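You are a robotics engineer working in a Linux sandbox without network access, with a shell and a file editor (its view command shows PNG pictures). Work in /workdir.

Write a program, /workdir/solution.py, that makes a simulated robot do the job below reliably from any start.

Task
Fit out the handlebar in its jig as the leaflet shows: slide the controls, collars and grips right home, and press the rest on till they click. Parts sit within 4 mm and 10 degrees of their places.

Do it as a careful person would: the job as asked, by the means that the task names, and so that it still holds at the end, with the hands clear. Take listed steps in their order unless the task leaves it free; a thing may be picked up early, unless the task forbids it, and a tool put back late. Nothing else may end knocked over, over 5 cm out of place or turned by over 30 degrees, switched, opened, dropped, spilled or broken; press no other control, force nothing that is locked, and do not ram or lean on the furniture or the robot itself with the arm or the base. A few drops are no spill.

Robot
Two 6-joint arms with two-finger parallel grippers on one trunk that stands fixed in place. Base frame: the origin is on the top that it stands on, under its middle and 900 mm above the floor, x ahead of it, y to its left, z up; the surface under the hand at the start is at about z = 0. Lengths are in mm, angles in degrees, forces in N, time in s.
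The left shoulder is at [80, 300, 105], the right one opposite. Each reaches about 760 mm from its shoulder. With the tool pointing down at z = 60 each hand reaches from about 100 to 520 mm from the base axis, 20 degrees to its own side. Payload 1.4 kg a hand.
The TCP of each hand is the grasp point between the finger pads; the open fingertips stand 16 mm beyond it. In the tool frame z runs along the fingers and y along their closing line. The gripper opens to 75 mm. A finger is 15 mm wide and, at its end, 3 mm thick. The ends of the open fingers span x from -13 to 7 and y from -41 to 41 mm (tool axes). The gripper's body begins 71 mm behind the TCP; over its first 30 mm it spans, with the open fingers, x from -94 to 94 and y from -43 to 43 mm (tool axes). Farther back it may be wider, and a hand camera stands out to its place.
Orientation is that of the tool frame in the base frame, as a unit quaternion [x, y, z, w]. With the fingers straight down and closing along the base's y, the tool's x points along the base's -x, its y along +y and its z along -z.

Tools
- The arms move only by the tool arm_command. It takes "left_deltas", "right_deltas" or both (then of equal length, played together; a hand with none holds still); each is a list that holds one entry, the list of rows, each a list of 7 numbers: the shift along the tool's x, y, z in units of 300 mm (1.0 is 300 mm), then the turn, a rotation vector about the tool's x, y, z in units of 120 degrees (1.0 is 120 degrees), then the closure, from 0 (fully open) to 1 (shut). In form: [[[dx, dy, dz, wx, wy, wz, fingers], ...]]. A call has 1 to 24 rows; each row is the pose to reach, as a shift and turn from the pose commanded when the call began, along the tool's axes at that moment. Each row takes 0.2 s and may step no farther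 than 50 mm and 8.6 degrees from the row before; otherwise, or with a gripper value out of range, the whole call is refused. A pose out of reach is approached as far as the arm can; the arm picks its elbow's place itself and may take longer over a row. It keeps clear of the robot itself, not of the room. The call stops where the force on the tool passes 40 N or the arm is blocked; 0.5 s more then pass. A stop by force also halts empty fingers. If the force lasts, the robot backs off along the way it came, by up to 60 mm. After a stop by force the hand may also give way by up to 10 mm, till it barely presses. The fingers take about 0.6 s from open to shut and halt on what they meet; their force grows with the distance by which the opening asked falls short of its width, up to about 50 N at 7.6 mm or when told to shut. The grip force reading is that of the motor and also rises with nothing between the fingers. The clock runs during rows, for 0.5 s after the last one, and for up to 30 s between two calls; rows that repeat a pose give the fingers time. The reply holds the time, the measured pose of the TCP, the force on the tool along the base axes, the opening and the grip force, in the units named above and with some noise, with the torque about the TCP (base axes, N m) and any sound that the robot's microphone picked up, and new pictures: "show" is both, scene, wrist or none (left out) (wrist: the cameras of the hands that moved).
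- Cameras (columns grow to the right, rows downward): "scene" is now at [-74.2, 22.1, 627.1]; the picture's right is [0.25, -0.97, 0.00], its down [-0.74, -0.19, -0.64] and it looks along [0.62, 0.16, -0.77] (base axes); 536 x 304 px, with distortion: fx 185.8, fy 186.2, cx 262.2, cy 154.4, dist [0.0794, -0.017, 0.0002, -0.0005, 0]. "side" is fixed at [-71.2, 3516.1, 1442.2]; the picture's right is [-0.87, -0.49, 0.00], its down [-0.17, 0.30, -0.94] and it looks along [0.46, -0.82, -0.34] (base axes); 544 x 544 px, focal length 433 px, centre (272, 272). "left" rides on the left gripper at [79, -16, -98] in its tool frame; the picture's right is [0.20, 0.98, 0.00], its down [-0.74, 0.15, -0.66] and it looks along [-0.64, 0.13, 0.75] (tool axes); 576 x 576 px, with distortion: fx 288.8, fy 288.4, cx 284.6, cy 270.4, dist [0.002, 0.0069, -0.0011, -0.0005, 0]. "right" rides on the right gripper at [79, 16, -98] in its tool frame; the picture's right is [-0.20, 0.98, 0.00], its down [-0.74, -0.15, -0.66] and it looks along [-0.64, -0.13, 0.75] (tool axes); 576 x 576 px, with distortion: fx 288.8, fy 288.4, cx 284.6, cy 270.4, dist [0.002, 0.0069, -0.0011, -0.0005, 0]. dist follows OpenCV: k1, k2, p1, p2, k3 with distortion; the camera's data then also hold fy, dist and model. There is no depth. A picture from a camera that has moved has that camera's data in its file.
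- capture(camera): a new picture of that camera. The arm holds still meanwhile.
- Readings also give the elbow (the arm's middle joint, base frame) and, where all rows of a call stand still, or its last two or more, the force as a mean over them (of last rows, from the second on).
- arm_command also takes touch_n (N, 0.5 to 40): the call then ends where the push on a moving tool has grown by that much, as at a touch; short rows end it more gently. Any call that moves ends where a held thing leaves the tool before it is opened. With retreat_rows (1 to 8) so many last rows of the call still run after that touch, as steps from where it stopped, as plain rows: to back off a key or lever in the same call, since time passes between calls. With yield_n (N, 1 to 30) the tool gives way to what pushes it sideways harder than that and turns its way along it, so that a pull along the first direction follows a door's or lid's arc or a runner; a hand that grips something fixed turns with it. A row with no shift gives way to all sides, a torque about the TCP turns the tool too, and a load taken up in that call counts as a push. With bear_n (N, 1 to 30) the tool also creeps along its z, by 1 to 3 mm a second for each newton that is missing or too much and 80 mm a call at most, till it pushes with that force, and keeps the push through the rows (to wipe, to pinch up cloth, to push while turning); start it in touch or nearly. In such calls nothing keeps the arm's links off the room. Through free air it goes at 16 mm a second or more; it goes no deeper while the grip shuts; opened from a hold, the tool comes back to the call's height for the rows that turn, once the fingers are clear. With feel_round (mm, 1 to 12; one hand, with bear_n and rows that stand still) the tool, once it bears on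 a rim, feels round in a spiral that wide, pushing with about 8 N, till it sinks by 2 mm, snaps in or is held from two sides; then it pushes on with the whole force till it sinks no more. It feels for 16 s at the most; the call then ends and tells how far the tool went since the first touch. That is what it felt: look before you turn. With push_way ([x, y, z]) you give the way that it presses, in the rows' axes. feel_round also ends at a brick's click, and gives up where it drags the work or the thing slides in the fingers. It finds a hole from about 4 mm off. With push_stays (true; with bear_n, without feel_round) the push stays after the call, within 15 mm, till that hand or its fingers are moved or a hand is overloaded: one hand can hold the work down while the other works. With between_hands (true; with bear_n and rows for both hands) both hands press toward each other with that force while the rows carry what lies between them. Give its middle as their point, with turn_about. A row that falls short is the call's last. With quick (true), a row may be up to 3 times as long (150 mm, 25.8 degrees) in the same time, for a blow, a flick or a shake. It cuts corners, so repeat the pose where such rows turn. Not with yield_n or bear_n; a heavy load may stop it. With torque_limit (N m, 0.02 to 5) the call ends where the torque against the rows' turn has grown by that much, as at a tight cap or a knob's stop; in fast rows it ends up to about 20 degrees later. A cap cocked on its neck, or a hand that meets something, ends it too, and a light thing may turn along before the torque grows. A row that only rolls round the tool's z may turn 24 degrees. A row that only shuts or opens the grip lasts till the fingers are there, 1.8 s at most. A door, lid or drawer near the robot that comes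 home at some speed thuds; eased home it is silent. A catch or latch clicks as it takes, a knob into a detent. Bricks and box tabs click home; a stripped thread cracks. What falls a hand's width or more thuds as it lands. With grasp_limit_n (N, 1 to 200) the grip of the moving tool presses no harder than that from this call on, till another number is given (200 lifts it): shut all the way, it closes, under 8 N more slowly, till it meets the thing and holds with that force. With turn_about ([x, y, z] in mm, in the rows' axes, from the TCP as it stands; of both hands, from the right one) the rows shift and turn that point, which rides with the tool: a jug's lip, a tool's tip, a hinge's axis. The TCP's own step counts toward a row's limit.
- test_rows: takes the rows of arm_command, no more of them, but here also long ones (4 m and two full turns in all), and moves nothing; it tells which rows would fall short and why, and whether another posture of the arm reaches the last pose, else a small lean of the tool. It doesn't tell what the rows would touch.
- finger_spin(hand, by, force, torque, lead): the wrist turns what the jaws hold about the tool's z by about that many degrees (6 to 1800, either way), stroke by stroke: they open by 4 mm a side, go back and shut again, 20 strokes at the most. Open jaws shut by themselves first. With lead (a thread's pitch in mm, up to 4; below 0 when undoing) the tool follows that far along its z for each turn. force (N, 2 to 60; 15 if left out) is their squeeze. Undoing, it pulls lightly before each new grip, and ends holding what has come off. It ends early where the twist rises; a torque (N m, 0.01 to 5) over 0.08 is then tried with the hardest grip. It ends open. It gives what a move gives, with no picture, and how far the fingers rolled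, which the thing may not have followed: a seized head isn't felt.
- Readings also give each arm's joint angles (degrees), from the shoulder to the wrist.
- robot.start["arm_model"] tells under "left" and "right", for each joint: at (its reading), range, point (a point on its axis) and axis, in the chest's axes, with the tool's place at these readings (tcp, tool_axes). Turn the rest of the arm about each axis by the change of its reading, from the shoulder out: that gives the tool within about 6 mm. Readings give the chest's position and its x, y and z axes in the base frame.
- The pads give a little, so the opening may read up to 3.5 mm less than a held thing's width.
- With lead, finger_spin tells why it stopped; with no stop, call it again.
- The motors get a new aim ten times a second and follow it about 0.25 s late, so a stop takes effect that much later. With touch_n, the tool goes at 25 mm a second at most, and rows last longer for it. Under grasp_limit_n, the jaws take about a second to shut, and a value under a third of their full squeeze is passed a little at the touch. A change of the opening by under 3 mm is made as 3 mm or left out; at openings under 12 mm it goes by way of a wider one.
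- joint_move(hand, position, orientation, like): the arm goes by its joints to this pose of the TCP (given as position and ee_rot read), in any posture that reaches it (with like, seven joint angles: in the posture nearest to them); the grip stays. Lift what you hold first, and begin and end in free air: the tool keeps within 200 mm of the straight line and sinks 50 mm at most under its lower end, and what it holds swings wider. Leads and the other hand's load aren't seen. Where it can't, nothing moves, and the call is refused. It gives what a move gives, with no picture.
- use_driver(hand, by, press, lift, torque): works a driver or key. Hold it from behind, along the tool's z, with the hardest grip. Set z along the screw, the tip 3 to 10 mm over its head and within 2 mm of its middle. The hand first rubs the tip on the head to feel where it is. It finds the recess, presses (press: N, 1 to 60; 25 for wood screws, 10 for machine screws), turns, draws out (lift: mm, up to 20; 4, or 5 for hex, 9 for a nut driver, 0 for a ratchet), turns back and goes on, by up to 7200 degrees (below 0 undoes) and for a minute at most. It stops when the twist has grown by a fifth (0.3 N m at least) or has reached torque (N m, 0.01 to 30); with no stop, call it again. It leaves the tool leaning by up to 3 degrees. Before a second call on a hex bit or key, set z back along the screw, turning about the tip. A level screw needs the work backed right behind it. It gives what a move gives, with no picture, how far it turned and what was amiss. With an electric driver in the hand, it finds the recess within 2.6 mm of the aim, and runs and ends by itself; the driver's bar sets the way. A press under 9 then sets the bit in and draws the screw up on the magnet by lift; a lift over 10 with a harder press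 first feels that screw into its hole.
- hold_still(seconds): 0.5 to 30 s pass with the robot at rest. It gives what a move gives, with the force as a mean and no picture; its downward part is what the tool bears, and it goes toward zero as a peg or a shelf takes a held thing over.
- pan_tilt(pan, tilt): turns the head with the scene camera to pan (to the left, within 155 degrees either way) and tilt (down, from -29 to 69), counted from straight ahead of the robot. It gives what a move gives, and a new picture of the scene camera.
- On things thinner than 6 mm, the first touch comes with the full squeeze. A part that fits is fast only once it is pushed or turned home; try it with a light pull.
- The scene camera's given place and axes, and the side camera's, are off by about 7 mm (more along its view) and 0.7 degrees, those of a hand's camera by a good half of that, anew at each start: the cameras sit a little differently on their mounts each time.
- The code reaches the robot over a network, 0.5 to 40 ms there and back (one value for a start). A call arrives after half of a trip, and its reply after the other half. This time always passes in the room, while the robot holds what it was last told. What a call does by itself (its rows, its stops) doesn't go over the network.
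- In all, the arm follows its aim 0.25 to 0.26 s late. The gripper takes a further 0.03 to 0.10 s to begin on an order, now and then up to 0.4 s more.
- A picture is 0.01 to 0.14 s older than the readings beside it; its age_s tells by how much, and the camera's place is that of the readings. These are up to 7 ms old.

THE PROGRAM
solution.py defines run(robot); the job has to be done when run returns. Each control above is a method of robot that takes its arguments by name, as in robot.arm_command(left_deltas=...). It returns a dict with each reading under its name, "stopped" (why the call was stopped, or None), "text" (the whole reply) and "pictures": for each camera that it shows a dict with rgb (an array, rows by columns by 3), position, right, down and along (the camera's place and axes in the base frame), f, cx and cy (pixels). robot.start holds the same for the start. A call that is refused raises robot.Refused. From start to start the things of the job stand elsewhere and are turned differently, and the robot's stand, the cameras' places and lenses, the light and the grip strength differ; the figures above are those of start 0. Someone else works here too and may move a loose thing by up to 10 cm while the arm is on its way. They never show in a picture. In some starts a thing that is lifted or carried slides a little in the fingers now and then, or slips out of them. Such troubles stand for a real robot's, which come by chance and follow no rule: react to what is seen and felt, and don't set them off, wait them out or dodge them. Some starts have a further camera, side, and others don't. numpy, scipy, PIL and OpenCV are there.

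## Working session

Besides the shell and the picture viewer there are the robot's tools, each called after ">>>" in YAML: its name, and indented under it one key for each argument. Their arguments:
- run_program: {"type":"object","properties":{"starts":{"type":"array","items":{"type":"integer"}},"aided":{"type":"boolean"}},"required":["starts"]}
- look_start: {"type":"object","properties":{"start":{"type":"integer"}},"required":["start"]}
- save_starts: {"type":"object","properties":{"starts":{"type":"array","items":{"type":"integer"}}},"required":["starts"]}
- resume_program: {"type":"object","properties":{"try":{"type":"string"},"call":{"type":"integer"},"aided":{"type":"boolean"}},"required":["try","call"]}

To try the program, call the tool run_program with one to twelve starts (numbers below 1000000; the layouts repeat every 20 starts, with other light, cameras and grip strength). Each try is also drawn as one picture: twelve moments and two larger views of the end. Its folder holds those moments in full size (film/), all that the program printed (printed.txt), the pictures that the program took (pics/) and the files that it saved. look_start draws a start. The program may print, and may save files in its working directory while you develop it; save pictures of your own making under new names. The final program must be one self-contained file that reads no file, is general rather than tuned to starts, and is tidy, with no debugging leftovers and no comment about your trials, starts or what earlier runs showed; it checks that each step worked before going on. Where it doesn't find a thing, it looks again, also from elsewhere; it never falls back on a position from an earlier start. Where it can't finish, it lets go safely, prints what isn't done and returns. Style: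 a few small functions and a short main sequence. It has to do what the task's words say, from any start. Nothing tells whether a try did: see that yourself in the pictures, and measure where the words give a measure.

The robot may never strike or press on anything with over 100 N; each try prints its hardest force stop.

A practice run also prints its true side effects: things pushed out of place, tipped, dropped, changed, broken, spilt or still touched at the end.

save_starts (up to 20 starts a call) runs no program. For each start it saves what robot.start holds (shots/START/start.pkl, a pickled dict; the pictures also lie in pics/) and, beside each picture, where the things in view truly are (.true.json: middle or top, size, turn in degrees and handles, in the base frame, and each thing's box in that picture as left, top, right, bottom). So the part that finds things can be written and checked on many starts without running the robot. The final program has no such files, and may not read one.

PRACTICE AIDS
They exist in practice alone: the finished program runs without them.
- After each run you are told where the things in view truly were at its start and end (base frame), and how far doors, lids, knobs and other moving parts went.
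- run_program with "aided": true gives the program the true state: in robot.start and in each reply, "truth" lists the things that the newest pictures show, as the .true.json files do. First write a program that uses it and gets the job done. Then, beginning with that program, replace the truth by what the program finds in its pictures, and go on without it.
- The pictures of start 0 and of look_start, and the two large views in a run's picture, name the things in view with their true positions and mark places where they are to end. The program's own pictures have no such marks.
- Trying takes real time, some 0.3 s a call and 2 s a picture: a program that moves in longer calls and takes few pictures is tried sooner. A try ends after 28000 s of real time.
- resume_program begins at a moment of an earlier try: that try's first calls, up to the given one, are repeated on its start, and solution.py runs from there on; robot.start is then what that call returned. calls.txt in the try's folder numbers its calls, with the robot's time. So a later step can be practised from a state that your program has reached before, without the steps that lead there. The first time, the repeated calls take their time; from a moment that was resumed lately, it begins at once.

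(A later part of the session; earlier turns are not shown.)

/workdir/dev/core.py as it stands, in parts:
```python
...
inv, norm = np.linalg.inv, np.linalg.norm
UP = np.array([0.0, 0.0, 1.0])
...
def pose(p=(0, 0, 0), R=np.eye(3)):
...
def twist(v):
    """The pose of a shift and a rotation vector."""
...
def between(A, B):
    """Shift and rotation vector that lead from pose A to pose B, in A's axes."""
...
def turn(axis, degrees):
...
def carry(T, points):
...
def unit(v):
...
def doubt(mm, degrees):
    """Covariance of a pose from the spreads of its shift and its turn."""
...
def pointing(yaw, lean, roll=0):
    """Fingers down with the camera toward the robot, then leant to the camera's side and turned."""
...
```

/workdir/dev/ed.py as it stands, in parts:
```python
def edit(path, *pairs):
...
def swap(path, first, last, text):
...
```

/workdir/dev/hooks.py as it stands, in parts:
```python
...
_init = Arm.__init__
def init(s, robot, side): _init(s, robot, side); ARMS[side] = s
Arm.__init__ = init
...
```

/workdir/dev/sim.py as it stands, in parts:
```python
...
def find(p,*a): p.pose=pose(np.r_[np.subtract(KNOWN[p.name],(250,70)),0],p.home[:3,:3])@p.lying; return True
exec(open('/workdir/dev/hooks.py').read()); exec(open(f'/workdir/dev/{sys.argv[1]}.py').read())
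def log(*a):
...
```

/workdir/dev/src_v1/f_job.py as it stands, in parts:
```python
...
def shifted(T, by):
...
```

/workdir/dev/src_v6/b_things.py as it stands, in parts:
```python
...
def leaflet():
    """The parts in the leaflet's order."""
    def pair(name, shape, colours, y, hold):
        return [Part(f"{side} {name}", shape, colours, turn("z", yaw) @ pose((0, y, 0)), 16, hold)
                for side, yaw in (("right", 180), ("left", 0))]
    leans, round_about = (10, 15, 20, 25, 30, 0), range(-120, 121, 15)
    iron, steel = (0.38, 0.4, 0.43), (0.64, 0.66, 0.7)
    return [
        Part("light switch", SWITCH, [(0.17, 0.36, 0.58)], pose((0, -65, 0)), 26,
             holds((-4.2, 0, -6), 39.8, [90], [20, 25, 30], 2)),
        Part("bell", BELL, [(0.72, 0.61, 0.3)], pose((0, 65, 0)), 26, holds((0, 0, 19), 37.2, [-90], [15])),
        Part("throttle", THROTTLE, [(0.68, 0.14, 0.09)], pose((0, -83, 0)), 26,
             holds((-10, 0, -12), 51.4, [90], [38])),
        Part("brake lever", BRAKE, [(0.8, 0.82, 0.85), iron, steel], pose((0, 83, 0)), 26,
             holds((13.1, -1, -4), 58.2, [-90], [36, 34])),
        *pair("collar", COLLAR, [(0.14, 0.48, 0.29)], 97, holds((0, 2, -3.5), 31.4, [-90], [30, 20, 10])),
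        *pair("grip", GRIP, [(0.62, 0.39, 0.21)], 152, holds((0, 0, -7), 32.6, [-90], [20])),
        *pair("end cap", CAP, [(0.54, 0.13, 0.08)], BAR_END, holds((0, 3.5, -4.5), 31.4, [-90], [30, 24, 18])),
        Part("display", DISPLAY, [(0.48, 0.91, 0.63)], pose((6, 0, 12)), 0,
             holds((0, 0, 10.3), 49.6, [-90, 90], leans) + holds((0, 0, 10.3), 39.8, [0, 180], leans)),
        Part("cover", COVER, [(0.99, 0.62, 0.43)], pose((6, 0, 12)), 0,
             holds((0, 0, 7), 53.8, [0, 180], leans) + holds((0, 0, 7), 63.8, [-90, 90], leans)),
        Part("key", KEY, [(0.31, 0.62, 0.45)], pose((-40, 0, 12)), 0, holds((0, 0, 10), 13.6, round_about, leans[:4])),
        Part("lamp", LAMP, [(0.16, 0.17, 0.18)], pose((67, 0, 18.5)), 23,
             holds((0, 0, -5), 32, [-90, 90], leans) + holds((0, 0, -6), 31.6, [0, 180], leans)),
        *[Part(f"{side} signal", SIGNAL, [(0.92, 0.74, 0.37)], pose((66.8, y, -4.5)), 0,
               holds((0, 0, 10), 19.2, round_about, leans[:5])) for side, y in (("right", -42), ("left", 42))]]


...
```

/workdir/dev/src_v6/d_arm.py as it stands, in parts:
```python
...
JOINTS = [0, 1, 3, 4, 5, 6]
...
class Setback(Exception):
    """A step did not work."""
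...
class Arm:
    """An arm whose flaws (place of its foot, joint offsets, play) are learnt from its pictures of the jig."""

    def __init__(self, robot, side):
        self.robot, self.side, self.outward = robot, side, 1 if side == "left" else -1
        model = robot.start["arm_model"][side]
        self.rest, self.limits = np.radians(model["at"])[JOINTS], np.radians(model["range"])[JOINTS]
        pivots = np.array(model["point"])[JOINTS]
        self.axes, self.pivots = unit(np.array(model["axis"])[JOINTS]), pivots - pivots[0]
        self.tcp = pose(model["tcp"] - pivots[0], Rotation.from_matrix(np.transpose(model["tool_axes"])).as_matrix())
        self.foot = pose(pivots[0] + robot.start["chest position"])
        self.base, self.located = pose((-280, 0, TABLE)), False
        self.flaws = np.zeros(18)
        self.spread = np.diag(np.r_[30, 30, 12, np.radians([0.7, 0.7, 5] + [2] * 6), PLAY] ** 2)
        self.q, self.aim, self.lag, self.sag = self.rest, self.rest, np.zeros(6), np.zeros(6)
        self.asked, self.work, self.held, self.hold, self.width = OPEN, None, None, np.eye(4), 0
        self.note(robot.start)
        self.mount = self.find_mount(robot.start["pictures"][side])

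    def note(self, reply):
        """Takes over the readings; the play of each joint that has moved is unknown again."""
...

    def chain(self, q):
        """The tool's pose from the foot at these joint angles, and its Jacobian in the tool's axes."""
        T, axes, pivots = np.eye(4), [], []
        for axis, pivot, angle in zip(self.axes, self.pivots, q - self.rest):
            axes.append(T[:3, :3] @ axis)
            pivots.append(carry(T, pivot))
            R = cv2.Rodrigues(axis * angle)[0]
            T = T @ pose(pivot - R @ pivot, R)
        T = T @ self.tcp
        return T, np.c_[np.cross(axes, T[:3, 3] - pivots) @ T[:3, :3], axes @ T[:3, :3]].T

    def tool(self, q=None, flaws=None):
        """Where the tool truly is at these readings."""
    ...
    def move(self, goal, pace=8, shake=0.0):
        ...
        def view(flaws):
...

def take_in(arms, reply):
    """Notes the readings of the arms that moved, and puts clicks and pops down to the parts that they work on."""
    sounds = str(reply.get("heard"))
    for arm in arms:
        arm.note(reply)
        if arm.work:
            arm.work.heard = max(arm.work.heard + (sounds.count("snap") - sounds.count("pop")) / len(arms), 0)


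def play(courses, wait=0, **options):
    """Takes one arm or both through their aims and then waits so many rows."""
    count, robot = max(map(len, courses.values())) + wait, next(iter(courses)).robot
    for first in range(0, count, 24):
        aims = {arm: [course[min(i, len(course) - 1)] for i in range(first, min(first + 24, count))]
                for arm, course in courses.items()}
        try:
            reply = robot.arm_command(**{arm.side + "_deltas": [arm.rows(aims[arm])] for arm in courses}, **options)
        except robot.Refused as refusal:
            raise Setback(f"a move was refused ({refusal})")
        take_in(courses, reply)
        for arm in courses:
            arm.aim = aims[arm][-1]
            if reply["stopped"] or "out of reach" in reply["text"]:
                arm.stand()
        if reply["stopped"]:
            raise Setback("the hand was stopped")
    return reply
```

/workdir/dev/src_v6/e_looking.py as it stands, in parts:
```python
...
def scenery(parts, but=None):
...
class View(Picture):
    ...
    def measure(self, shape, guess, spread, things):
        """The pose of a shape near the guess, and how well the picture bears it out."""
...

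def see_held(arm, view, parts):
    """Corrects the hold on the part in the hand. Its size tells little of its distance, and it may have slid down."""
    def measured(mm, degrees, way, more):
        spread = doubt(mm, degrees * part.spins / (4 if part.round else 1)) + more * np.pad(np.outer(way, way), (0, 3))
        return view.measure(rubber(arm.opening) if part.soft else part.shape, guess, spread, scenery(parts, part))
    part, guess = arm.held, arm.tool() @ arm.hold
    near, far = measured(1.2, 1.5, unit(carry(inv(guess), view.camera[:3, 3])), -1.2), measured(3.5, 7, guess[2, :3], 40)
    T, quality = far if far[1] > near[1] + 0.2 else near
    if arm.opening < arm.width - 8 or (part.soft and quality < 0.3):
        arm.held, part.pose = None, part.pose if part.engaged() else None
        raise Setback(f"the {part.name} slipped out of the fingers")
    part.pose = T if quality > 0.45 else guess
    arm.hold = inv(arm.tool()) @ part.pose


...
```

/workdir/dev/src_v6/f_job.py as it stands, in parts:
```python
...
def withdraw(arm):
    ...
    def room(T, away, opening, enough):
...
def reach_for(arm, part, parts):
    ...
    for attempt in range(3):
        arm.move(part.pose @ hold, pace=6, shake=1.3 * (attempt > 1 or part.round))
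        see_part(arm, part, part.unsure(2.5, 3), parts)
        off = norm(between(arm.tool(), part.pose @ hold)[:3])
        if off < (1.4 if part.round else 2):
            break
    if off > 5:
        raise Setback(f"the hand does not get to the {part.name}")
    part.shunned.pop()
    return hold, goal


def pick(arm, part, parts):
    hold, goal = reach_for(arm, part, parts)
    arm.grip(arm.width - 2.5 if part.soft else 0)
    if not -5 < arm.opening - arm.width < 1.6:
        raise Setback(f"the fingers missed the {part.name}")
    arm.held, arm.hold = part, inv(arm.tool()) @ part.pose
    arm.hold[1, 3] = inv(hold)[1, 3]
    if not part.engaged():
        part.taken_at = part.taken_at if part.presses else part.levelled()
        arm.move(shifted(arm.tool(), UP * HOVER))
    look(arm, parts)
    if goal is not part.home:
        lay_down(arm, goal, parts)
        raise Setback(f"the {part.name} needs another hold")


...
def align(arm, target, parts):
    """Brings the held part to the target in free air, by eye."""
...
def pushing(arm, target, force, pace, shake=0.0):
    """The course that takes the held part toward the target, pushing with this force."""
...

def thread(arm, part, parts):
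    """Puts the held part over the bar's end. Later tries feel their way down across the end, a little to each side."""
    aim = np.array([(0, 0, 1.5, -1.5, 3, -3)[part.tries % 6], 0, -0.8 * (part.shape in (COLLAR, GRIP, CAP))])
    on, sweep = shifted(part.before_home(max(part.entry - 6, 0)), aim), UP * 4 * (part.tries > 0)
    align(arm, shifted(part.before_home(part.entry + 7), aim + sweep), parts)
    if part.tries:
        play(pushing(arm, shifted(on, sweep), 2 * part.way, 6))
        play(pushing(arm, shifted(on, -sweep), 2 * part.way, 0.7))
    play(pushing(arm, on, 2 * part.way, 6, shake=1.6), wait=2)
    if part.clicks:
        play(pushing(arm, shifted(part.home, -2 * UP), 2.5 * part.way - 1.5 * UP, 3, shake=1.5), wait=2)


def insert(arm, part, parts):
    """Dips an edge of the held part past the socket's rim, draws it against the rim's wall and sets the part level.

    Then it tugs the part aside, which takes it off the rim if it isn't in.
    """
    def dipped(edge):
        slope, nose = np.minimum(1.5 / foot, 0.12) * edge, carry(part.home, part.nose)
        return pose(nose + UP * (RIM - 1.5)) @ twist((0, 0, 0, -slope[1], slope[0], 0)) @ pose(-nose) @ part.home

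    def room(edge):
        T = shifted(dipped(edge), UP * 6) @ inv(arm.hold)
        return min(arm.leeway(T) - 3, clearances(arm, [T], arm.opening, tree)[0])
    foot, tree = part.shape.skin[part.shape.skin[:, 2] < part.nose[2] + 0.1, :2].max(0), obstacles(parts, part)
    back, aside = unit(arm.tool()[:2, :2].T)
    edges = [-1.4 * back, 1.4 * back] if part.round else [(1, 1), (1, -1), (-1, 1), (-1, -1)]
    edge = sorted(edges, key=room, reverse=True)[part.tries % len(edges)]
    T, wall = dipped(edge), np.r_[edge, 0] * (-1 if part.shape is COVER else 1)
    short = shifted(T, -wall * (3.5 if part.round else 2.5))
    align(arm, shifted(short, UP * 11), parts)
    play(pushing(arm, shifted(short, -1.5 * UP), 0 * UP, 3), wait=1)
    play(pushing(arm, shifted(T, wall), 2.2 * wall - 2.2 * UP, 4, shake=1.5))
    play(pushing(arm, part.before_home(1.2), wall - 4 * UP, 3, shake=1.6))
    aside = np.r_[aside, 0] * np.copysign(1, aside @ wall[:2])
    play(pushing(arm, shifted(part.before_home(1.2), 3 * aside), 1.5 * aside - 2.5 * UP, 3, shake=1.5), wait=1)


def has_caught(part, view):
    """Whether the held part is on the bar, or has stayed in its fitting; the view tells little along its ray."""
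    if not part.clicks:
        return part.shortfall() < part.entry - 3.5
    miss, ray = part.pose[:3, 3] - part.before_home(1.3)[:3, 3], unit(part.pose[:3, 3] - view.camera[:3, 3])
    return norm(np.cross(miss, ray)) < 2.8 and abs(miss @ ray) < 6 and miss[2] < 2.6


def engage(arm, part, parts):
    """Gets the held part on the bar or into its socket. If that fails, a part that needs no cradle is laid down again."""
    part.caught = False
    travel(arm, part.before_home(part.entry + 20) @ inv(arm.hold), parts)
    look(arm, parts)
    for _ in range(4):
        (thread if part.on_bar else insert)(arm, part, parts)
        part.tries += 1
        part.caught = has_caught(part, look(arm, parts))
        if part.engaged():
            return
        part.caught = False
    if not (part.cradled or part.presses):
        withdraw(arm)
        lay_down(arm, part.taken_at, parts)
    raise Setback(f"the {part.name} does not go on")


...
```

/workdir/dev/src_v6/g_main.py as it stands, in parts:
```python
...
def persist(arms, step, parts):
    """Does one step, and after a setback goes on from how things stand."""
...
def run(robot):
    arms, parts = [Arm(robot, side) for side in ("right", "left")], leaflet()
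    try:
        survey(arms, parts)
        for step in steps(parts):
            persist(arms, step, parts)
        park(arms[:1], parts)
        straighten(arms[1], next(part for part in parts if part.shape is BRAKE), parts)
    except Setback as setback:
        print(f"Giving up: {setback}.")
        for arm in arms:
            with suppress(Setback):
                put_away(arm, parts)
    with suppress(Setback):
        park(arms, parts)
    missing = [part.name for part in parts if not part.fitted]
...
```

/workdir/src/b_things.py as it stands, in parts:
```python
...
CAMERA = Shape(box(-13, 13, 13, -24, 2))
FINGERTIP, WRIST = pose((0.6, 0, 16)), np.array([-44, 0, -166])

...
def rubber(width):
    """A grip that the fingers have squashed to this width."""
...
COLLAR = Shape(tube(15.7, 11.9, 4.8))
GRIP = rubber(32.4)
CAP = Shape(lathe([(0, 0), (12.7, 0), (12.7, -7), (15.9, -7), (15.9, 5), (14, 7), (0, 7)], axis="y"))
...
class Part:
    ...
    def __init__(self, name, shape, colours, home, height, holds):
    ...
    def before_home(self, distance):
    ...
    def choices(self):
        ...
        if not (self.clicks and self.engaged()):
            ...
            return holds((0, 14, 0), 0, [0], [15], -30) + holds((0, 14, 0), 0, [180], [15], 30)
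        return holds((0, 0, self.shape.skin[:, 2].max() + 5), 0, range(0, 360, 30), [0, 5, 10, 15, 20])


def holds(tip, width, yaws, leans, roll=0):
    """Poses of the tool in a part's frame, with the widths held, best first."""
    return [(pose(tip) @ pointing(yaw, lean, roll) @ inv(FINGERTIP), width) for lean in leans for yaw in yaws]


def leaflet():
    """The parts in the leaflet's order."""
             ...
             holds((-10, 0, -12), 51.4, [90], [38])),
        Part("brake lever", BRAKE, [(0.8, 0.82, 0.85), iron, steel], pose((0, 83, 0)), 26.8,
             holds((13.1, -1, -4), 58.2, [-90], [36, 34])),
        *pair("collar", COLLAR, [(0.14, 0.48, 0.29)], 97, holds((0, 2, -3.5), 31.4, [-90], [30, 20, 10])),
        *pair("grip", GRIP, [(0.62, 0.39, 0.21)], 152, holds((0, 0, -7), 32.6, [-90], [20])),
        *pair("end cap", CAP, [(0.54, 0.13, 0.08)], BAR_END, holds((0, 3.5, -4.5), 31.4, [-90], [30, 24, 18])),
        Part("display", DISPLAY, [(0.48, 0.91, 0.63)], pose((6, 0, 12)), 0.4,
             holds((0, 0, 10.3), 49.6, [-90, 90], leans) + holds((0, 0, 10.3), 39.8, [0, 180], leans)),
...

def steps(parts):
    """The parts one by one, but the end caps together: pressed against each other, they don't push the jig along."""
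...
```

```bash
cd /workdir; export OMP_NUM_THREADS=1 OPENBLAS_NUM_THREADS=1; python - <<'E'
exec(open('/workdir/dev/ed.py').read())
edit('/workdir/src/b_things.py',
 ('pose((0, 83, 0)), 26.8,','pose((0, 83, 0)), 26,'),
 ('holds((0, 2, -3.5), 31.4, [-90], [30, 20, 10])','holds((0, 2, -3), 31.4, [-90], [30, 20, 10])'),
 ('''BAR_END, holds((0, 3.5, -4.5), 31.4, [-90], [30, 24, 18])),''',
  '''BAR_END,
              holds((0, 3.5, -3), 31.4, [-90], [18]) + holds((0, 3.5, -1.5), 31.4, [-90], [18])),'''),
 ('''return holds((0, 0, self.shape.skin[:, 2].max() + 5), 0, range(0, 360, 30), [0, 5, 10, 15, 20])''',
  '''return holds((0, 0, self.shape.skin[:, 2].max() + 5), 0, range(0, 360, 30), [6, 12, 18], by=FINGER_CORNER)'''),
 ('''def holds(tip, width, yaws, leans, roll=0):
    """Poses of the tool in a part's frame, with the widths held, best first."""
    return [(pose(tip) @ pointing(yaw, lean, roll) @ inv(FINGERTIP), width)''',
  '''def holds(place, width, yaws, leans, roll=0, by=FINGERTIP):
    """Poses of the tool that bring its fingertips to a place in a part's frame, with the widths held, best first."""
    return [(pose(place) @ pointing(yaw, lean, roll) @ inv(by), width)'''),
 ('FINGERTIP, WRIST = pose((0.6, 0, 16)), np.array([-44, 0, -166])','FINGERTIP, FINGER_CORNER, WRIST = pose((0.6, 0, 16)), pose((6, 0, 16)), np.array([-44, 0, -166])'))
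edit('/workdir/src/d_arm.py',
 ('''    def __init__(self, robot, side):
        self.robot, self.side, self.outward = robot, side, 1 if side == "left" else -1''',
  '''    def __init__(self, robot, side, parts):
        self.robot, self.side, self.parts, self.outward = robot, side, parts, 1 if side == "left" else -1'''),
 ('''        self.rest, self.limits = np.radians(model["at"])[JOINTS], np.radians(model["range"])[JOINTS]
''','''        self.rest, self.ranges = np.radians(model["at"])[JOINTS], np.radians(model["range"])[JOINTS]
'''),
 ('''    def chain(self, q):''','''    @property
    def limits(self):
        """The readings that the joints can reach: an offset brings one end of its range nearer."""
        return self.ranges - np.clip(self.flaws[6:12, None], (-1, 0), (0, 1))

    def chain(self, q):'''))
swap('/workdir/src/d_arm.py','def take_in(','def play(','''def take_in(arms, reply):
    """Notes the readings of the arms that moved, and puts clicks and pops down to the parts that they work on.

    A pop from a part that was never pressed comes from its nearest neighbour, which then has to be fitted again.
    """
    sounds = str(reply.get("heard"))
    for arm in arms:
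        arm.note(reply)
        if arm.work:
            arm.work.heard += sounds.count("snap") / len(arms)
        suspects = [part for part in arm.parts[::-1] if part.heard or (part is arm.work and part.presses)]
        if "pop" in sounds and suspects:
            part = min(suspects, key=lambda part: 0 if part is arm.work else norm(between(part.home, arm.tool())[:3]))
            part.heard = max(part.heard - sounds.count("pop") / len(arms), 0)
            if part.fitted:
                part.fitted, part.caught = False, part.on_bar


''')
swap('/workdir/src/e_looking.py','def see_held(','    T, quality = far if','''def see_held(arm, view, parts):
    """Corrects the hold on the part in the hand, which may have slid down. A small part's size tells no distance."""
    def measured(mm, degrees, way, more):
        spread = doubt(mm, degrees * part.spins / (4 if part.round else 1)) + more * np.outer(way, way)
        vague = spread + 30 * part.round * np.outer(ray, ray)
        T, quality = view.measure(rubber(arm.opening) if part.soft else part.shape, guess, vague, scenery(parts, part))
        return guess @ twist(spread @ inv(vague) @ between(guess, T)), quality
    part, guess = arm.held, arm.tool() @ arm.hold
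    ray = np.r_[unit(carry(inv(guess), view.camera[:3, 3]) - part.shape.skin.mean(0)), 0, 0, 0]
    near, far = measured(1.2, 1.5, ray, -1.2), measured(3.5, 7, np.r_[guess[2, :3], 0, 0, 0], 40)
''')
edit('/workdir/src/f_job.py',
 ('''    part.shunned.pop()
    return hold, goal''','''    return hold, goal'''),
 ('''        raise Setback(f"the fingers missed the {part.name}")
''','''        raise Setback(f"the fingers missed the {part.name}")
    part.shunned.pop()
'''),
 ('''    edge = sorted(edges, key=room, reverse=True)[part.tries % len(edges)]
''','''    edges = sorted(edges, key=room, reverse=True)
    edge = edges[part.tries % max(sum(room(edge) > 0 for edge in edges), 1)]
'''),
 ('''abs(miss @ ray) < 6 and miss[2] < 2.6''','''abs(miss @ ray) < 6 and (miss[2] < 2.6 or part.tries > 2)'''),
 ('''    if not (part.cradled or part.presses):
        withdraw(arm)
''','''    if (part.soft or not part.cradled) and not part.presses:
        arm.move(shifted(arm.tool(), -15 * part.way))
'''),
 ('If that fails, a part that needs no cradle is laid down again.','If that fails, a part that is easily put back is laid down.'))
swap('/workdir/src/f_job.py','def thread(','    play(pushing(arm, on, 2 * part.way, 6, shake=1.6)','''def thread(arm, part, parts):
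    """Puts the held part over the bar's end. Later tries aim at places round the first."""
    aim = carry(turn("y", 137 * part.tries), UP * 1.3 * np.sqrt(part.tries % 8)) - UP * 0.5 * (part.shape in (COLLAR, GRIP, CAP))
    on = shifted(part.before_home(max(part.entry - 6, 0)), aim)
    align(arm, shifted(part.before_home(part.entry + 7), aim), parts)
    play(pushing(arm, on, 0 * UP, 4))
''')
edit('/workdir/src/g_main.py',
 ('''    arms, parts = [Arm(robot, side) for side in ("right", "left")], leaflet()
''','''    parts = leaflet()
    arms = [Arm(robot, side, parts) for side in ("right", "left")]
'''),
 ('''        for step in steps(parts):
            persist(arms, step, parts)
''','''        for step in steps(parts) * 2:
            if not all(part.fitted for part in step):
                persist(arms, step, parts)
'''))
edit('/workdir/dev/hooks.py',('def init(s, robot, side): _init(s, robot, side); ARMS[side] = s','def init(s, robot, side, parts): _init(s, robot, side, parts); ARMS[side] = s'))
E
./mk.sh full; python dev/sim.py full 0 | cut -c1-110; python dev/sim.py full 0 -p | grep " 0 merit" | cut -c1-110; cat dev/smoke.py | head -30
```

```text
t41 n24 PLAN light switch right t None lean 20 yaw [90, 90] 39.8 merit 0.09 
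t91 n51 PLAN bell left t None lean 15 yaw [-90, -90] 37.2 merit 0.55 
t136 n78 PLAN throttle right t None lean 38 yaw [90, 90] 51.4 merit 0.66 
t181 n104 PLAN brake lever left t None lean 36 yaw [-90, -90] 58.2 merit 0.00 
t227 n130 PLAN right collar right t None lean 20 yaw [90, 90] 31.4 merit 0.44 
t268 n155 PLAN left collar left t None lean 30 yaw [-90, -90] 31.4 merit 0.06 
t309 n180 PLAN right grip right t None lean 20 yaw [90, 90] 32.6 merit 0.56 
t351 n204 PLAN left grip left t None lean 20 yaw [-90, -90] 32.6 merit 0.56 
t389 n227 PLAN right end cap right t None lean 18 yaw [90, 90] 31.4 merit 1.50 
t415 n241 PLAN left end cap left t None lean 18 yaw [-90, -90] 31.4 merit 0.23 
t481 n278 PLAN display left t None lean 25 yaw [-90, -90] 49.6 merit 0.69 
t534 n305 PLAN cover right t None lean 20 yaw [0, 0] 53.8 merit 0.70 
t585 n331 PLAN key right t None lean 25 yaw [15, 15] 13.6 merit 0.57 
t644 n360 PLAN lamp left t None lean 20 yaw [-90, -90] 32 merit 0.50 
t697 n387 PLAN right signal right t None lean 10 yaw [75, 75] 19.2 merit 1.34 
t754 n415 PLAN left signal left t None lean 30 yaw [-75, -75] 19.2 merit 0.96 
All parts are fitted.
sim s 839.2 calls 458 cpu 27.95446276664734
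t492 n285 PLAN right end cap right t None lean 33 yaw [0, 0] 0 merit 0.83 
t502 n290 PLAN left end cap left t None lean 33 yaw [0, 0] 0 merit 0.81 
t649 n371 PLAN display left t None lean 12 yaw [-60, -60] 0 merit 1.08 
t780 n442 PLAN cover left t None lean 12 yaw [-30, -30] 0 merit 0.74 
t914 n515 PLAN key left t None lean 12 yaw [-90, -90] 0 merit 0.83 
t1040 n584 PLAN lamp left t None lean 18 yaw [-60, -60] 0 merit 0.92 
t1174 n656 PLAN right signal left t None lean 12 yaw [-60, -60] 0 merit 1.06 
t1310 n728 PLAN left signal left t None lean 12 yaw [0, 0] 0 merit 1.23 
# runs solution.py against a fake robot that replays start readings: catches hook errors only
import pickle,os,sys,numpy as np
os.chdir('/tmp')
g={'__name__':'sol'}; exec(open('/workdir/solution.py').read(),g)
st=pickle.load(open('/workdir/shots/0/start.pkl','rb'))
class R:
    start=st
    class Refused(Exception): pass
    def arm_command(s,**k): return dict(st,stopped=None,text='time: 1\nfoo')
    def joint_move(s,**k): return dict(st,stopped=None,text='time: 1\nfoo')
g['run'](R()); print(open('/tmp/log.txt').read()[-1500:] if os.path.exists('/tmp/log.txt') else '')
```

```bash
cd /workdir && wc -l src/* && awk 'length>120{print FILENAME": "FNR}' src/*.py; cat mk.sh; cat src/a_geometry.py src/b_things.py
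```

```text
  178 src/a_geometry.py
  178 src/b_things.py
  109 src/c_picture.py
  244 src/d_arm.py
  134 src/e_looking.py
  373 src/f_job.py
   72 src/g_main.py
 1288 total
src/b_things.py: 168
src/d_arm.py: 56
src/d_arm.py: 85
src/d_arm.py: 102
src/e_looking.py: 48
src/f_job.py: 52
src/f_job.py: 132
src/f_job.py: 232
#!/bin/bash
cd /workdir; cat src/[a-g]_*.py > dev/core.py
if [ -n "$1" ]; then cat dev/core.py dev/hooks.py dev/$1.py > solution.py; else cat src/*.py > solution.py; fi
python -m py_compile solution.py
"""Fits out the handlebar in the leaflet's order.

The world frame is the jig's: origin in the middle of the bar, y along it to the left, z up. Poses are
4 x 4 matrices, lengths are in mm. Things are found by colour in the hand cameras' pictures and then
measured by fitting their outlines; the jig serves as the target that corrects the arms' readings.
"""
from contextlib import suppress

import cv2
import numpy as np
from scipy.spatial import cKDTree
from scipy.spatial.transform import Rotation

inv, norm = np.linalg.inv, np.linalg.norm
UP = np.array([0.0, 0.0, 1.0])
RANDOM = np.random.default_rng(0)


# ---------------------------------------------------------------- poses

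def pose(p=(0, 0, 0), R=np.eye(3)):
    T = np.eye(4)
    T[:3, :3], T[:3, 3] = R, p
    return T


def twist(v):
    """The pose of a shift and a rotation vector."""
    return pose(v[:3], cv2.Rodrigues(np.array(v[3:], float))[0])


def between(A, B):
    """Shift and rotation vector that lead from pose A to pose B, in A's axes."""
    T = inv(A) @ B
    return np.r_[T[:3, 3], Rotation.from_matrix(T[:3, :3]).as_rotvec()]


def turn(axis, degrees):
    return twist(np.r_[0, 0, 0, np.eye(3)["xyz".index(axis)] * np.radians(degrees)])


def heading(T):
    return np.degrees(np.arctan2(T[1, 0], T[0, 0]))


def shifted(T, by):
    return pose(by) @ T


def carry(T, points):
    return np.asarray(points) @ T[:3, :3].T + T[:3, 3]


def unit(v):
    return v / (norm(v, axis=-1, keepdims=True) + 1e-12)


def doubt(mm, degrees):
    """Covariance of a pose from the spreads of its shift and its turn."""
    return np.diag(np.r_[np.ones(3) * mm, np.ones(3) * np.radians(degrees)] ** 2)


def pointing(yaw, lean, roll=0):
    """Fingers down with the camera toward the robot, then leant to the camera's side and turned."""
    return turn("z", yaw) @ turn("x", roll) @ turn("y", 180 - lean)


# ---------------------------------------------------------------- shapes

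def loft(outlines, at=(0, 0, 0), axis="z"):
    """A solid through stacked outlines: its quads, its edges and the two quads that meet at each edge."""
    P = np.roll(np.array(outlines, float), "zxy".index(axis), axis=2) + at
    Q = np.roll(P, -1, axis=1)
    quads = np.stack([P[:-1], Q[:-1], Q[1:], P[1:]], 2)
    n = np.arange(quads[..., 0, 0].size).reshape(quads.shape[:2])
    edges = np.r_[np.stack([P[1:-1], Q[1:-1]], 2), np.stack([P[:-1], P[1:]], 2)]
    sides = np.r_[np.stack([n[:-1], n[1:]], 2), np.stack([np.roll(n, 1, 1), n], 2)]
    return quads.reshape(-1, 4, 3), edges.reshape(-1, 2, 3), sides.reshape(-1, 2)


def lathe(profile, at=(0, 0, 0), axis="z", start=0.0, n=28):
    """A round solid from (radius, height) pairs; a start angle leaves a flat on it."""
    a = np.linspace(start, 2 * np.pi - start, n, endpoint=start > 0)
    return loft([np.c_[r * np.cos(a), r * np.sin(a), np.full(n, h)] for r, h in profile], at, axis)


def oblong(profile, at=(0, 0, 0)):
    """A solid from (half length, half width, height) triples."""
    return loft([[(a, b, h), (-a, b, h), (-a, -b, h), (a, -b, h)] for a, b, h in profile], at)


def box(x0, x1, half, z0, z1, y=0):
    a = (x1 - x0) / 2
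    return oblong([(0, 0, z0), (a, half, z0), (a, half, z1), (0, 0, z1)], (x0 + a, y, 0))


def rounded_box(x0, x1, half, z0, z1, r):
    bend = np.radians([0, 30, 60, 90])
    a = np.concatenate([bend + k * np.pi / 2 for k in range(4)])
    corners = np.repeat([(1, 1), (-1, 1), (-1, -1), (1, -1)], 4, axis=0) * ((x1 - x0) / 2 - r, half - r)
    levels = [(0, 0, z0)] + [(1, r * np.sin(b), z0 + r - r * np.cos(b)) for b in bend]
    levels += [(1, r * np.cos(b), z1 - r + r * np.sin(b)) for b in bend] + [(0, 0, z1)]
    return loft([np.c_[k * corners + s * np.c_[np.cos(a), np.sin(a)], np.full(16, h)] for k, s, h in levels],
                ((x0 + x1) / 2, 0, 0))


def tube(outer, inner, half, flat=np.inf):
    """A tube along y, whose bore may have a flat at its top."""
    a = np.arange(28) * np.pi / 14
    skin, bore = (np.c_[np.minimum(r * np.cos(a), top), r * np.sin(a)] for r, top in ((outer, np.inf), (inner, flat)))
    stations = (bore, -half), (skin, -half), (skin, half), (bore, half), (bore, -half), (skin, -half)
    return loft([np.c_[outline, np.full(28, y)] for outline, y in stations], axis="y")


def dome(r, z0, z1, top):
    return [(0, z0), (r, z0)] + [(r * np.cos(a), z1 + (top - z1) * np.sin(a)) for a in np.linspace(0, np.pi / 2, 7)]


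def rod(path, r):
    """A round rod along level points (x, y, z) that run in y."""
    a = np.arange(12) * np.pi / 6
    stations = [(path[0], 0)] + [(p, r) for p in path] + [(path[-1], 0)]
    return loft([np.c_[z + s * np.cos(a), x + s * np.sin(a), np.full(12, y)] for (x, y, z), s in stations], axis="y")


def dotted(quads):
    """Points about 3 mm apart all over the quads."""
    def dots(a, b, c, d):
        s, t = (np.linspace(0, 1, 2 + int(max(norm(u), norm(v)) / 3)) for u, v in ((b - a, c - d), (d - a, c - b)))
        s, t = s[:, None, None], t[:, None]
        return ((a + s * (b - a)) * (1 - t) + (d + s * (c - d)) * t).reshape(-1, 3)
    points = np.concatenate([dots(*quad) for quad in quads])
    return points[np.unique(np.round(points / 2.5), axis=0, return_index=True)[1]]


class Shape:
    """Solids that form one rigid thing."""

    def __init__(self, *solids):
        starts = np.cumsum([0] + [len(solid[0]) for solid in solids])
        self.quads = np.concatenate([solid[0] for solid in solids])
        self.edges = np.concatenate([solid[1] for solid in solids])
        self.sides = np.concatenate([solid[2] + start for solid, start in zip(solids, starts)])
        self.normals = unit(np.cross(self.quads[:, 2] - self.quads[:, 0], self.quads[:, 3] - self.quads[:, 1]))
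        self.real = (norm(self.normals[self.sides], axis=2) > 0.5).all(1)
        self.real &= norm(self.edges[:, 0] - self.edges[:, 1], axis=1) > 1e-6
        self.sharp = self.normals[self.sides].prod(1).sum(1) < 0.8
        self.skin, self.skins = dotted(self.quads), [dotted(solid[0]) for solid in solids]

    def facing(self, eye):
        return ((eye - self.quads[:, 0]) * self.normals).sum(1) > 1e-6

    def outline(self, eye, step):
        """Points on the rims and sharp edges that face the eye, step radians apart, with their directions."""
        front = self.facing(eye)[self.sides]
        shown = self.real & ((front[:, 0] != front[:, 1]) | (self.sharp & front.all(1)))
        a, b = self.edges[shown, 0], self.edges[shown, 1]
        length = np.cumsum(np.r_[0, norm(unit(a - eye) - unit(b - eye), axis=1)])
        t = np.interp(np.arange(step / 2, length[-1], step), length, np.arange(len(length)))
        a, b, t = a[t.astype(int)], b[t.astype(int)], t[:, None] % 1
        near = t * norm(a - eye, axis=1, keepdims=True) / norm(b - eye, axis=1, keepdims=True)
        return a + near / (1 - t + near) * (b - a), unit(b - a)


def hidden(points, blockers):
    """Which points lie behind one of the blockers (shape, pose), all in the camera's axes."""
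    out, rays = np.zeros(len(points), bool), unit(points)
    for shape, T in blockers:
        front = shape.facing(inv(T)[:3, 3])
        quads, normals = carry(T, shape.quads[front]), shape.normals[front] @ T[:3, :3].T
        middle = unit(quads.sum((0, 1)))
        cone = (unit(quads) @ middle).min(initial=1)
        near = np.flatnonzero(~out & ((rays @ middle >= cone) | (cone < 0.1)))
        behind = points[near] @ normals.T < (normals * quads[:, 0]).sum(1) - 0.15
        for k in range(4):
            behind &= points[near] @ np.cross(quads[:, k], quads[:, (k + 1) % 4]).T <= 0
        out[near] = behind.any(1)
    return out


# ---------------------------------------------------------------- the hand, the jig and the parts

def finger(side):
    sections = [(-69, 0, 0, 3, 0), (-69, -94, 6.3, 3, 27), (-58, -90, 6.3, 3, 26), (-45, -60.3, 6.3, 3.1, 19),
                (-10.3, -28.6, 6.3, 0.8, 6.7), (16, -5.4, 6.7, -0.1, 2.6), (16, 0, 0, 1, 0)]
    return Shape(loft([[(x1, side * (gap + thick), z), (x0, side * (gap + thick), z), (x0, side * gap, z),
                        (x1, side * gap, z)][::side] for z, x0, x1, gap, thick in sections]))


FINGERS = {side: finger(side) for side in (1, -1)}
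PALM = Shape(box(-94, 8, 50, -101, -62), lathe([(0, -210), (38, -210), (38, -101), (0, -101)], (-44, 0, 0)))
CAMERA = Shape(box(-13, 13, 13, -24, 2))
FINGERTIP, FINGER_CORNER, WRIST = pose((0.6, 0, 16)), pose((6, 0, 16)), np.array([-44, 0, -166])


def fingers(opening):
    return [(shape, pose((0, side * opening / 2, 0))) for side, shape in FINGERS.items()]


def hand(opening):
    return fingers(opening) + [(PALM, np.eye(4))]


MAT = -82.0          # height of the mat under the bar
TABLE = -94.0        # height of the table that the mat's board and the robot stand on
AHEAD = 178.0        # foot of the leaflet, which leans back by 1 in 5
LEAFLET = -250, 170  # its right and its left edge
TUBE_END = 208.0     # end of the bar's tube, out of which a tapered plug stands
BAR_END = 210.0
RIM = 5.2            # height of the rims round the sockets

JIG = Shape(
    rounded_box(-51.5, 42, 34, -19.3, 12, 2),
    rounded_box(42, 82, 54, -9.5, -4.5, 1.5),
    lathe([(0, -TUBE_END), (11, -TUBE_END), (11, TUBE_END), (0, TUBE_END)], axis="y", start=np.arccos(8.5 / 11)),
    lathe([(0, -BAR_END), (8.1, -BAR_END), (9.3, -TUBE_END)], axis="y"),
    lathe([(9.3, TUBE_END), (8.1, BAR_END), (0, BAR_END)], axis="y"),
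    lathe([(0, -56), (15, -56), (15, -34)], axis="y"),
    lathe([(15, 34), (15, 56), (0, 56)], axis="y"),
    oblong([(28.1, 23.1, 12), (28.1, 23.1, 16.3), (25.9, 20.9, 16.3), (25.9, 20.9, 12)], (6, 0, 0)),
    oblong([(10.2, 10.2, -4.5), (10.2, 10.2, 0.3), (7.8, 7.8, 0.3), (7.8, 7.8, -4.5)], (67, 0, 0)),
    lathe([(9.7, 12), (9.7, 16.3), (7.8, 16.3), (7.8, 12)], (-40, 0, 0)),
    *[lathe([(9.7, -4.5), (9.7, -0.6), (7.7, -0.6), (7.7, -4.5)], (66.8, y, 0)) for y in (42, -42)],
    *[box(-0.3, 12.3, 1.1, 11, 12.2, y) for y in (-6, -2, 2, 6)])

BAR_DOTS = np.array([(0, side * y, 8.5) for side in (1, -1) for y in range(65, 205, 27)])
JIG_COLOURS = [(BAR_DOTS, (1.05, 1.05, 1.1)),
               (np.r_[BAR_DOTS[::2] + (24, 0, 0), BAR_DOTS[1::2] - (24, 0, 8)], (0.53, 0.67, 0.75)),
               (np.array([(x, y, 12) for x in (-45, -20, 5, 30) for y in (-28, 28)]), (0.56, 0.59, 0.64))]


def rubber(width):
    """A grip that the fingers have squashed to this width."""
    quads, edges, sides = tube(16.3, 12.6, 50)
    scale = (np.clip(width / 32.4, 0.7, 1), 1, 1)
    return Shape((quads * scale, edges * scale, sides))


RING, FOOT = tube(15.7, 12.1, 8.8, flat=9.7), box(-7.6, 7.6, 7.6, -25.6, -14.5)
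SWITCH = Shape(RING, FOOT, box(-24.1, -12.9, 8.4, -3.1, 13.6), box(-24, -13.9, 5.7, 13.6, 18.5))
BELL = Shape(lathe(dome(18.6, 18.8, 23.7, 34.5)), RING, FOOT, box(-26.8, -10, 3.9, 11.8, 14.6))
THROTTLE = Shape(RING, FOOT, box(-35.3, -14.5, 8.6, -8.3, -3.8))
BRAKE = Shape(rod([(37.3, 4.6, 1.6), (45.2, 31.4, 1.6), (40.1, 71.2, 1.6), (42.1, 104, 1.6)], 4.6),
              RING, box(14.5, 41.9, 7.5, -5.1, 4.6), FOOT)
COLLAR = Shape(tube(15.7, 11.9, 4.8))
GRIP = rubber(32.4)
CAP = Shape(lathe([(0, 0), (12.7, 0), (12.7, -7), (15.9, -7), (15.9, 5), (14, 7), (0, 7)], axis="y"))
DISPLAY = Shape(box(-19.9, -13.7, 15.3, 13, 13.8), box(-24.7, 24.7, 19.9, 0, 13.7), box(-21.7, 21.7, 16.8, 13, 13.75))
COVER = Shape(oblong([(29, 24.2, 16.1), (29, 24.2, 0), (31.9, 26.9, 0), (31.9, 26.9, 16.5), (23, 18.1, 16.5),
                      (23, 18.1, 16.1), (29, 24.2, 16.1), (29, 24.2, 0)]))
KEY = Shape(lathe([(0, 0), (6.95, 0), (6.95, 13.35), (5.4, 14), (0, 14)]))
LAMP = Shape(lathe([(0, -16), (11.2, -16), (15.8, -12), (15.8, 14.9), (13.2, 16), (0, 16)], axis="x"),
             box(-6.8, 6.8, 6.8, -23, -14))
SIGNAL = Shape(lathe(dome(10.1, 6.1, 16, 22.7)), lathe([(0, 0.5), (5.6, 0.5), (5.6, 6.1)]))


class Part:
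    """A part with the colours of its first solids, its place, its height over the mat, and the holds that it allows."""

    def __init__(self, name, shape, colours, home, height, holds):
        self.name, self.shape, self.colours, self.home, self.holds = name, shape, colours, home, holds
        self.lying = pose((0, 0, MAT + height))
        self.on_bar = norm(home[[0, 2], 3]) < 1
        self.way = np.array([0, -np.sign(home[1, 3]), 0]) if self.on_bar else -UP
        self.entry = TUBE_END - abs(home[1, 3]) - shape.skin[:, 1].min() if self.on_bar else RIM
        along = self.way @ home[:3, :3]
        self.nose = along * (shape.skin @ along).max()
        self.soft, self.round, self.clicks = shape is GRIP, shape in (KEY, SIGNAL), shape is CAP or not self.on_bar
        self.cradled, self.spins = shape not in (DISPLAY, COVER, KEY), np.array([1, 1, 0.01 if self.round else 1])
        self.slack = 16 if self.on_bar else 12
        self.pose, self.found_at, self.taken_at, self.caught, self.fitted = None, None, None, False, False
        self.tries, self.presses, self.heard, self.shunned = 0, 0, 0, []

    def unsure(self, mm, degrees):
        """Covariance of its pose where it rests. The brake lever's weight tips it; a round part shows no spin."""
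        if self.engaged():
            return doubt(1 + 1.5 * abs(self.way), self.spins * (3, 3 + 5 * (self.shape is BRAKE), 3))
        return doubt((mm, mm, 1), self.spins * (0.7, 0.7 + 5 * (self.shape is BRAKE), degrees))

    def levelled(self):
        """Its pose with the scatter of the measurement taken out, where it is in its fitting or on the mat."""
        if self.engaged():
            return self.before_home(1 if self.clicks else self.shortfall())
        if self.pose[2, 3] > self.lying[2, 3] + 20:
            return self.pose
        return pose((*self.pose[:2, 3], 0)) @ turn("z", 0 if self.round else heading(self.pose)) @ self.lying

    def before_home(self, distance):
        return shifted(self.home, -self.way * distance)

    def at_rest(self):
        """Its pose once it is fitted: a ring hangs in its play, and the brake lever droops."""
        height = -0.6 * (not self.clicks) if self.on_bar else 0.6
        return shifted(self.home, UP * height) @ turn("y", 10 * (self.shape is BRAKE))

    def shortfall(self):
        """How far it still has to go along its way."""
        return (self.home[:3, 3] - self.pose[:3, 3]) @ self.way

    def engaged(self):
        """Whether the bar or its socket has caught it, and it is still there."""
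        if not self.caught or self.pose is None:
            return False
        return self.shortfall() < self.entry + 3 and norm(np.cross(self.pose[:3, 3] - self.home[:3, 3], self.way)) < 7

    def seated(self):
        return norm(self.pose[:3, 3] - self.home[:3, 3]) < 4

    def choices(self):
        """The ways to take it; once it only lacks its click, the ways to set the shut fingers before its back."""
        if not (self.clicks and self.engaged()):
            return self.holds
        if self.on_bar:
            return holds((0, 14, 0), 0, [0], [15], -30) + holds((0, 14, 0), 0, [180], [15], 30)
        return holds((0, 0, self.shape.skin[:, 2].max() + 5), 0, range(0, 360, 30), [6, 12, 18], by=FINGER_CORNER)


def holds(place, width, yaws, leans, roll=0, by=FINGERTIP):
    """Poses of the tool that bring its fingertips to a place in a part's frame, with the widths held, best first."""
    return [(pose(place) @ pointing(yaw, lean, roll) @ inv(by), width) for lean in leans for yaw in yaws]


def leaflet():
    """The parts in the leaflet's order."""
    def pair(name, shape, colours, y, hold):
        return [Part(f"{side} {name}", shape, colours, turn("z", yaw) @ pose((0, y, 0)), 16.6, hold)
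                for side, yaw in (("right", 180), ("left", 0))]
    leans, round_about = (10, 15, 20, 25, 30, 0), range(-120, 121, 15)
    iron, steel = (0.38, 0.4, 0.43), (0.64, 0.66, 0.7)
    return [
        Part("light switch", SWITCH, [(0.17, 0.36, 0.58)], pose((0, -65, 0)), 26,
             holds((-4.2, 0, -6), 39.8, [90], [20, 25, 30], 2)),
        Part("bell", BELL, [(0.72, 0.61, 0.3)], pose((0, 65, 0)), 26, holds((0, 0, 19), 37.2, [-90], [15])),
        Part("throttle", THROTTLE, [(0.68, 0.14, 0.09)], pose((0, -83, 0)), 26,
             holds((-10, 0, -12), 51.4, [90], [38])),
        Part("brake lever", BRAKE, [(0.8, 0.82, 0.85), iron, steel], pose((0, 83, 0)), 26,
             holds((13.1, -1, -4), 58.2, [-90], [36, 34])),
        *pair("collar", COLLAR, [(0.14, 0.48, 0.29)], 97, holds((0, 2, -3), 31.4, [-90], [30, 20, 10])),
        *pair("grip", GRIP, [(0.62, 0.39, 0.21)], 152, holds((0, 0, -7), 32.6, [-90], [20])),
        *pair("end cap", CAP, [(0.54, 0.13, 0.08)], BAR_END,
              holds((0, 3.5, -3), 31.4, [-90], [18]) + holds((0, 3.5, -1.5), 31.4, [-90], [18])),
        Part("display", DISPLAY, [(0.48, 0.91, 0.63)], pose((6, 0, 12)), 0.4,
             holds((0, 0, 10.3), 49.6, [-90, 90], leans) + holds((0, 0, 10.3), 39.8, [0, 180], leans)),
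        Part("cover", COVER, [(0.99, 0.62, 0.43)], pose((6, 0, 12)), 1,
             holds((0, 0, 7), 53.8, [0, 180], leans) + holds((0, 0, 7), 63.8, [-90, 90], leans)),
        Part("key", KEY, [(0.31, 0.62, 0.45)], pose((-40, 0, 12)), 1.7, holds((0, 0, 10), 13.6, round_about, leans[:4])),
        Part("lamp", LAMP, [(0.16, 0.17, 0.18)], pose((67, 0, 18.5)), 24,
             holds((0, 0, -5), 32, [-90, 90], leans) + holds((0, 0, -6), 31.6, [0, 180], leans)),
        *[Part(f"{side} signal", SIGNAL, [(0.92, 0.74, 0.37)], pose((66.8, y, -4.5)), 1.2,
               holds((0, 0, 10), 19.2, round_about, leans[:5])) for side, y in (("right", -42), ("left", 42))]]


def steps(parts):
    """The parts one by one, but the end caps together: pressed against each other, they don't push the jig along."""
    caps = [part for part in parts if part.shape is CAP]
    return [caps if part in caps else [part] for part in parts if part is not caps[1]]
```

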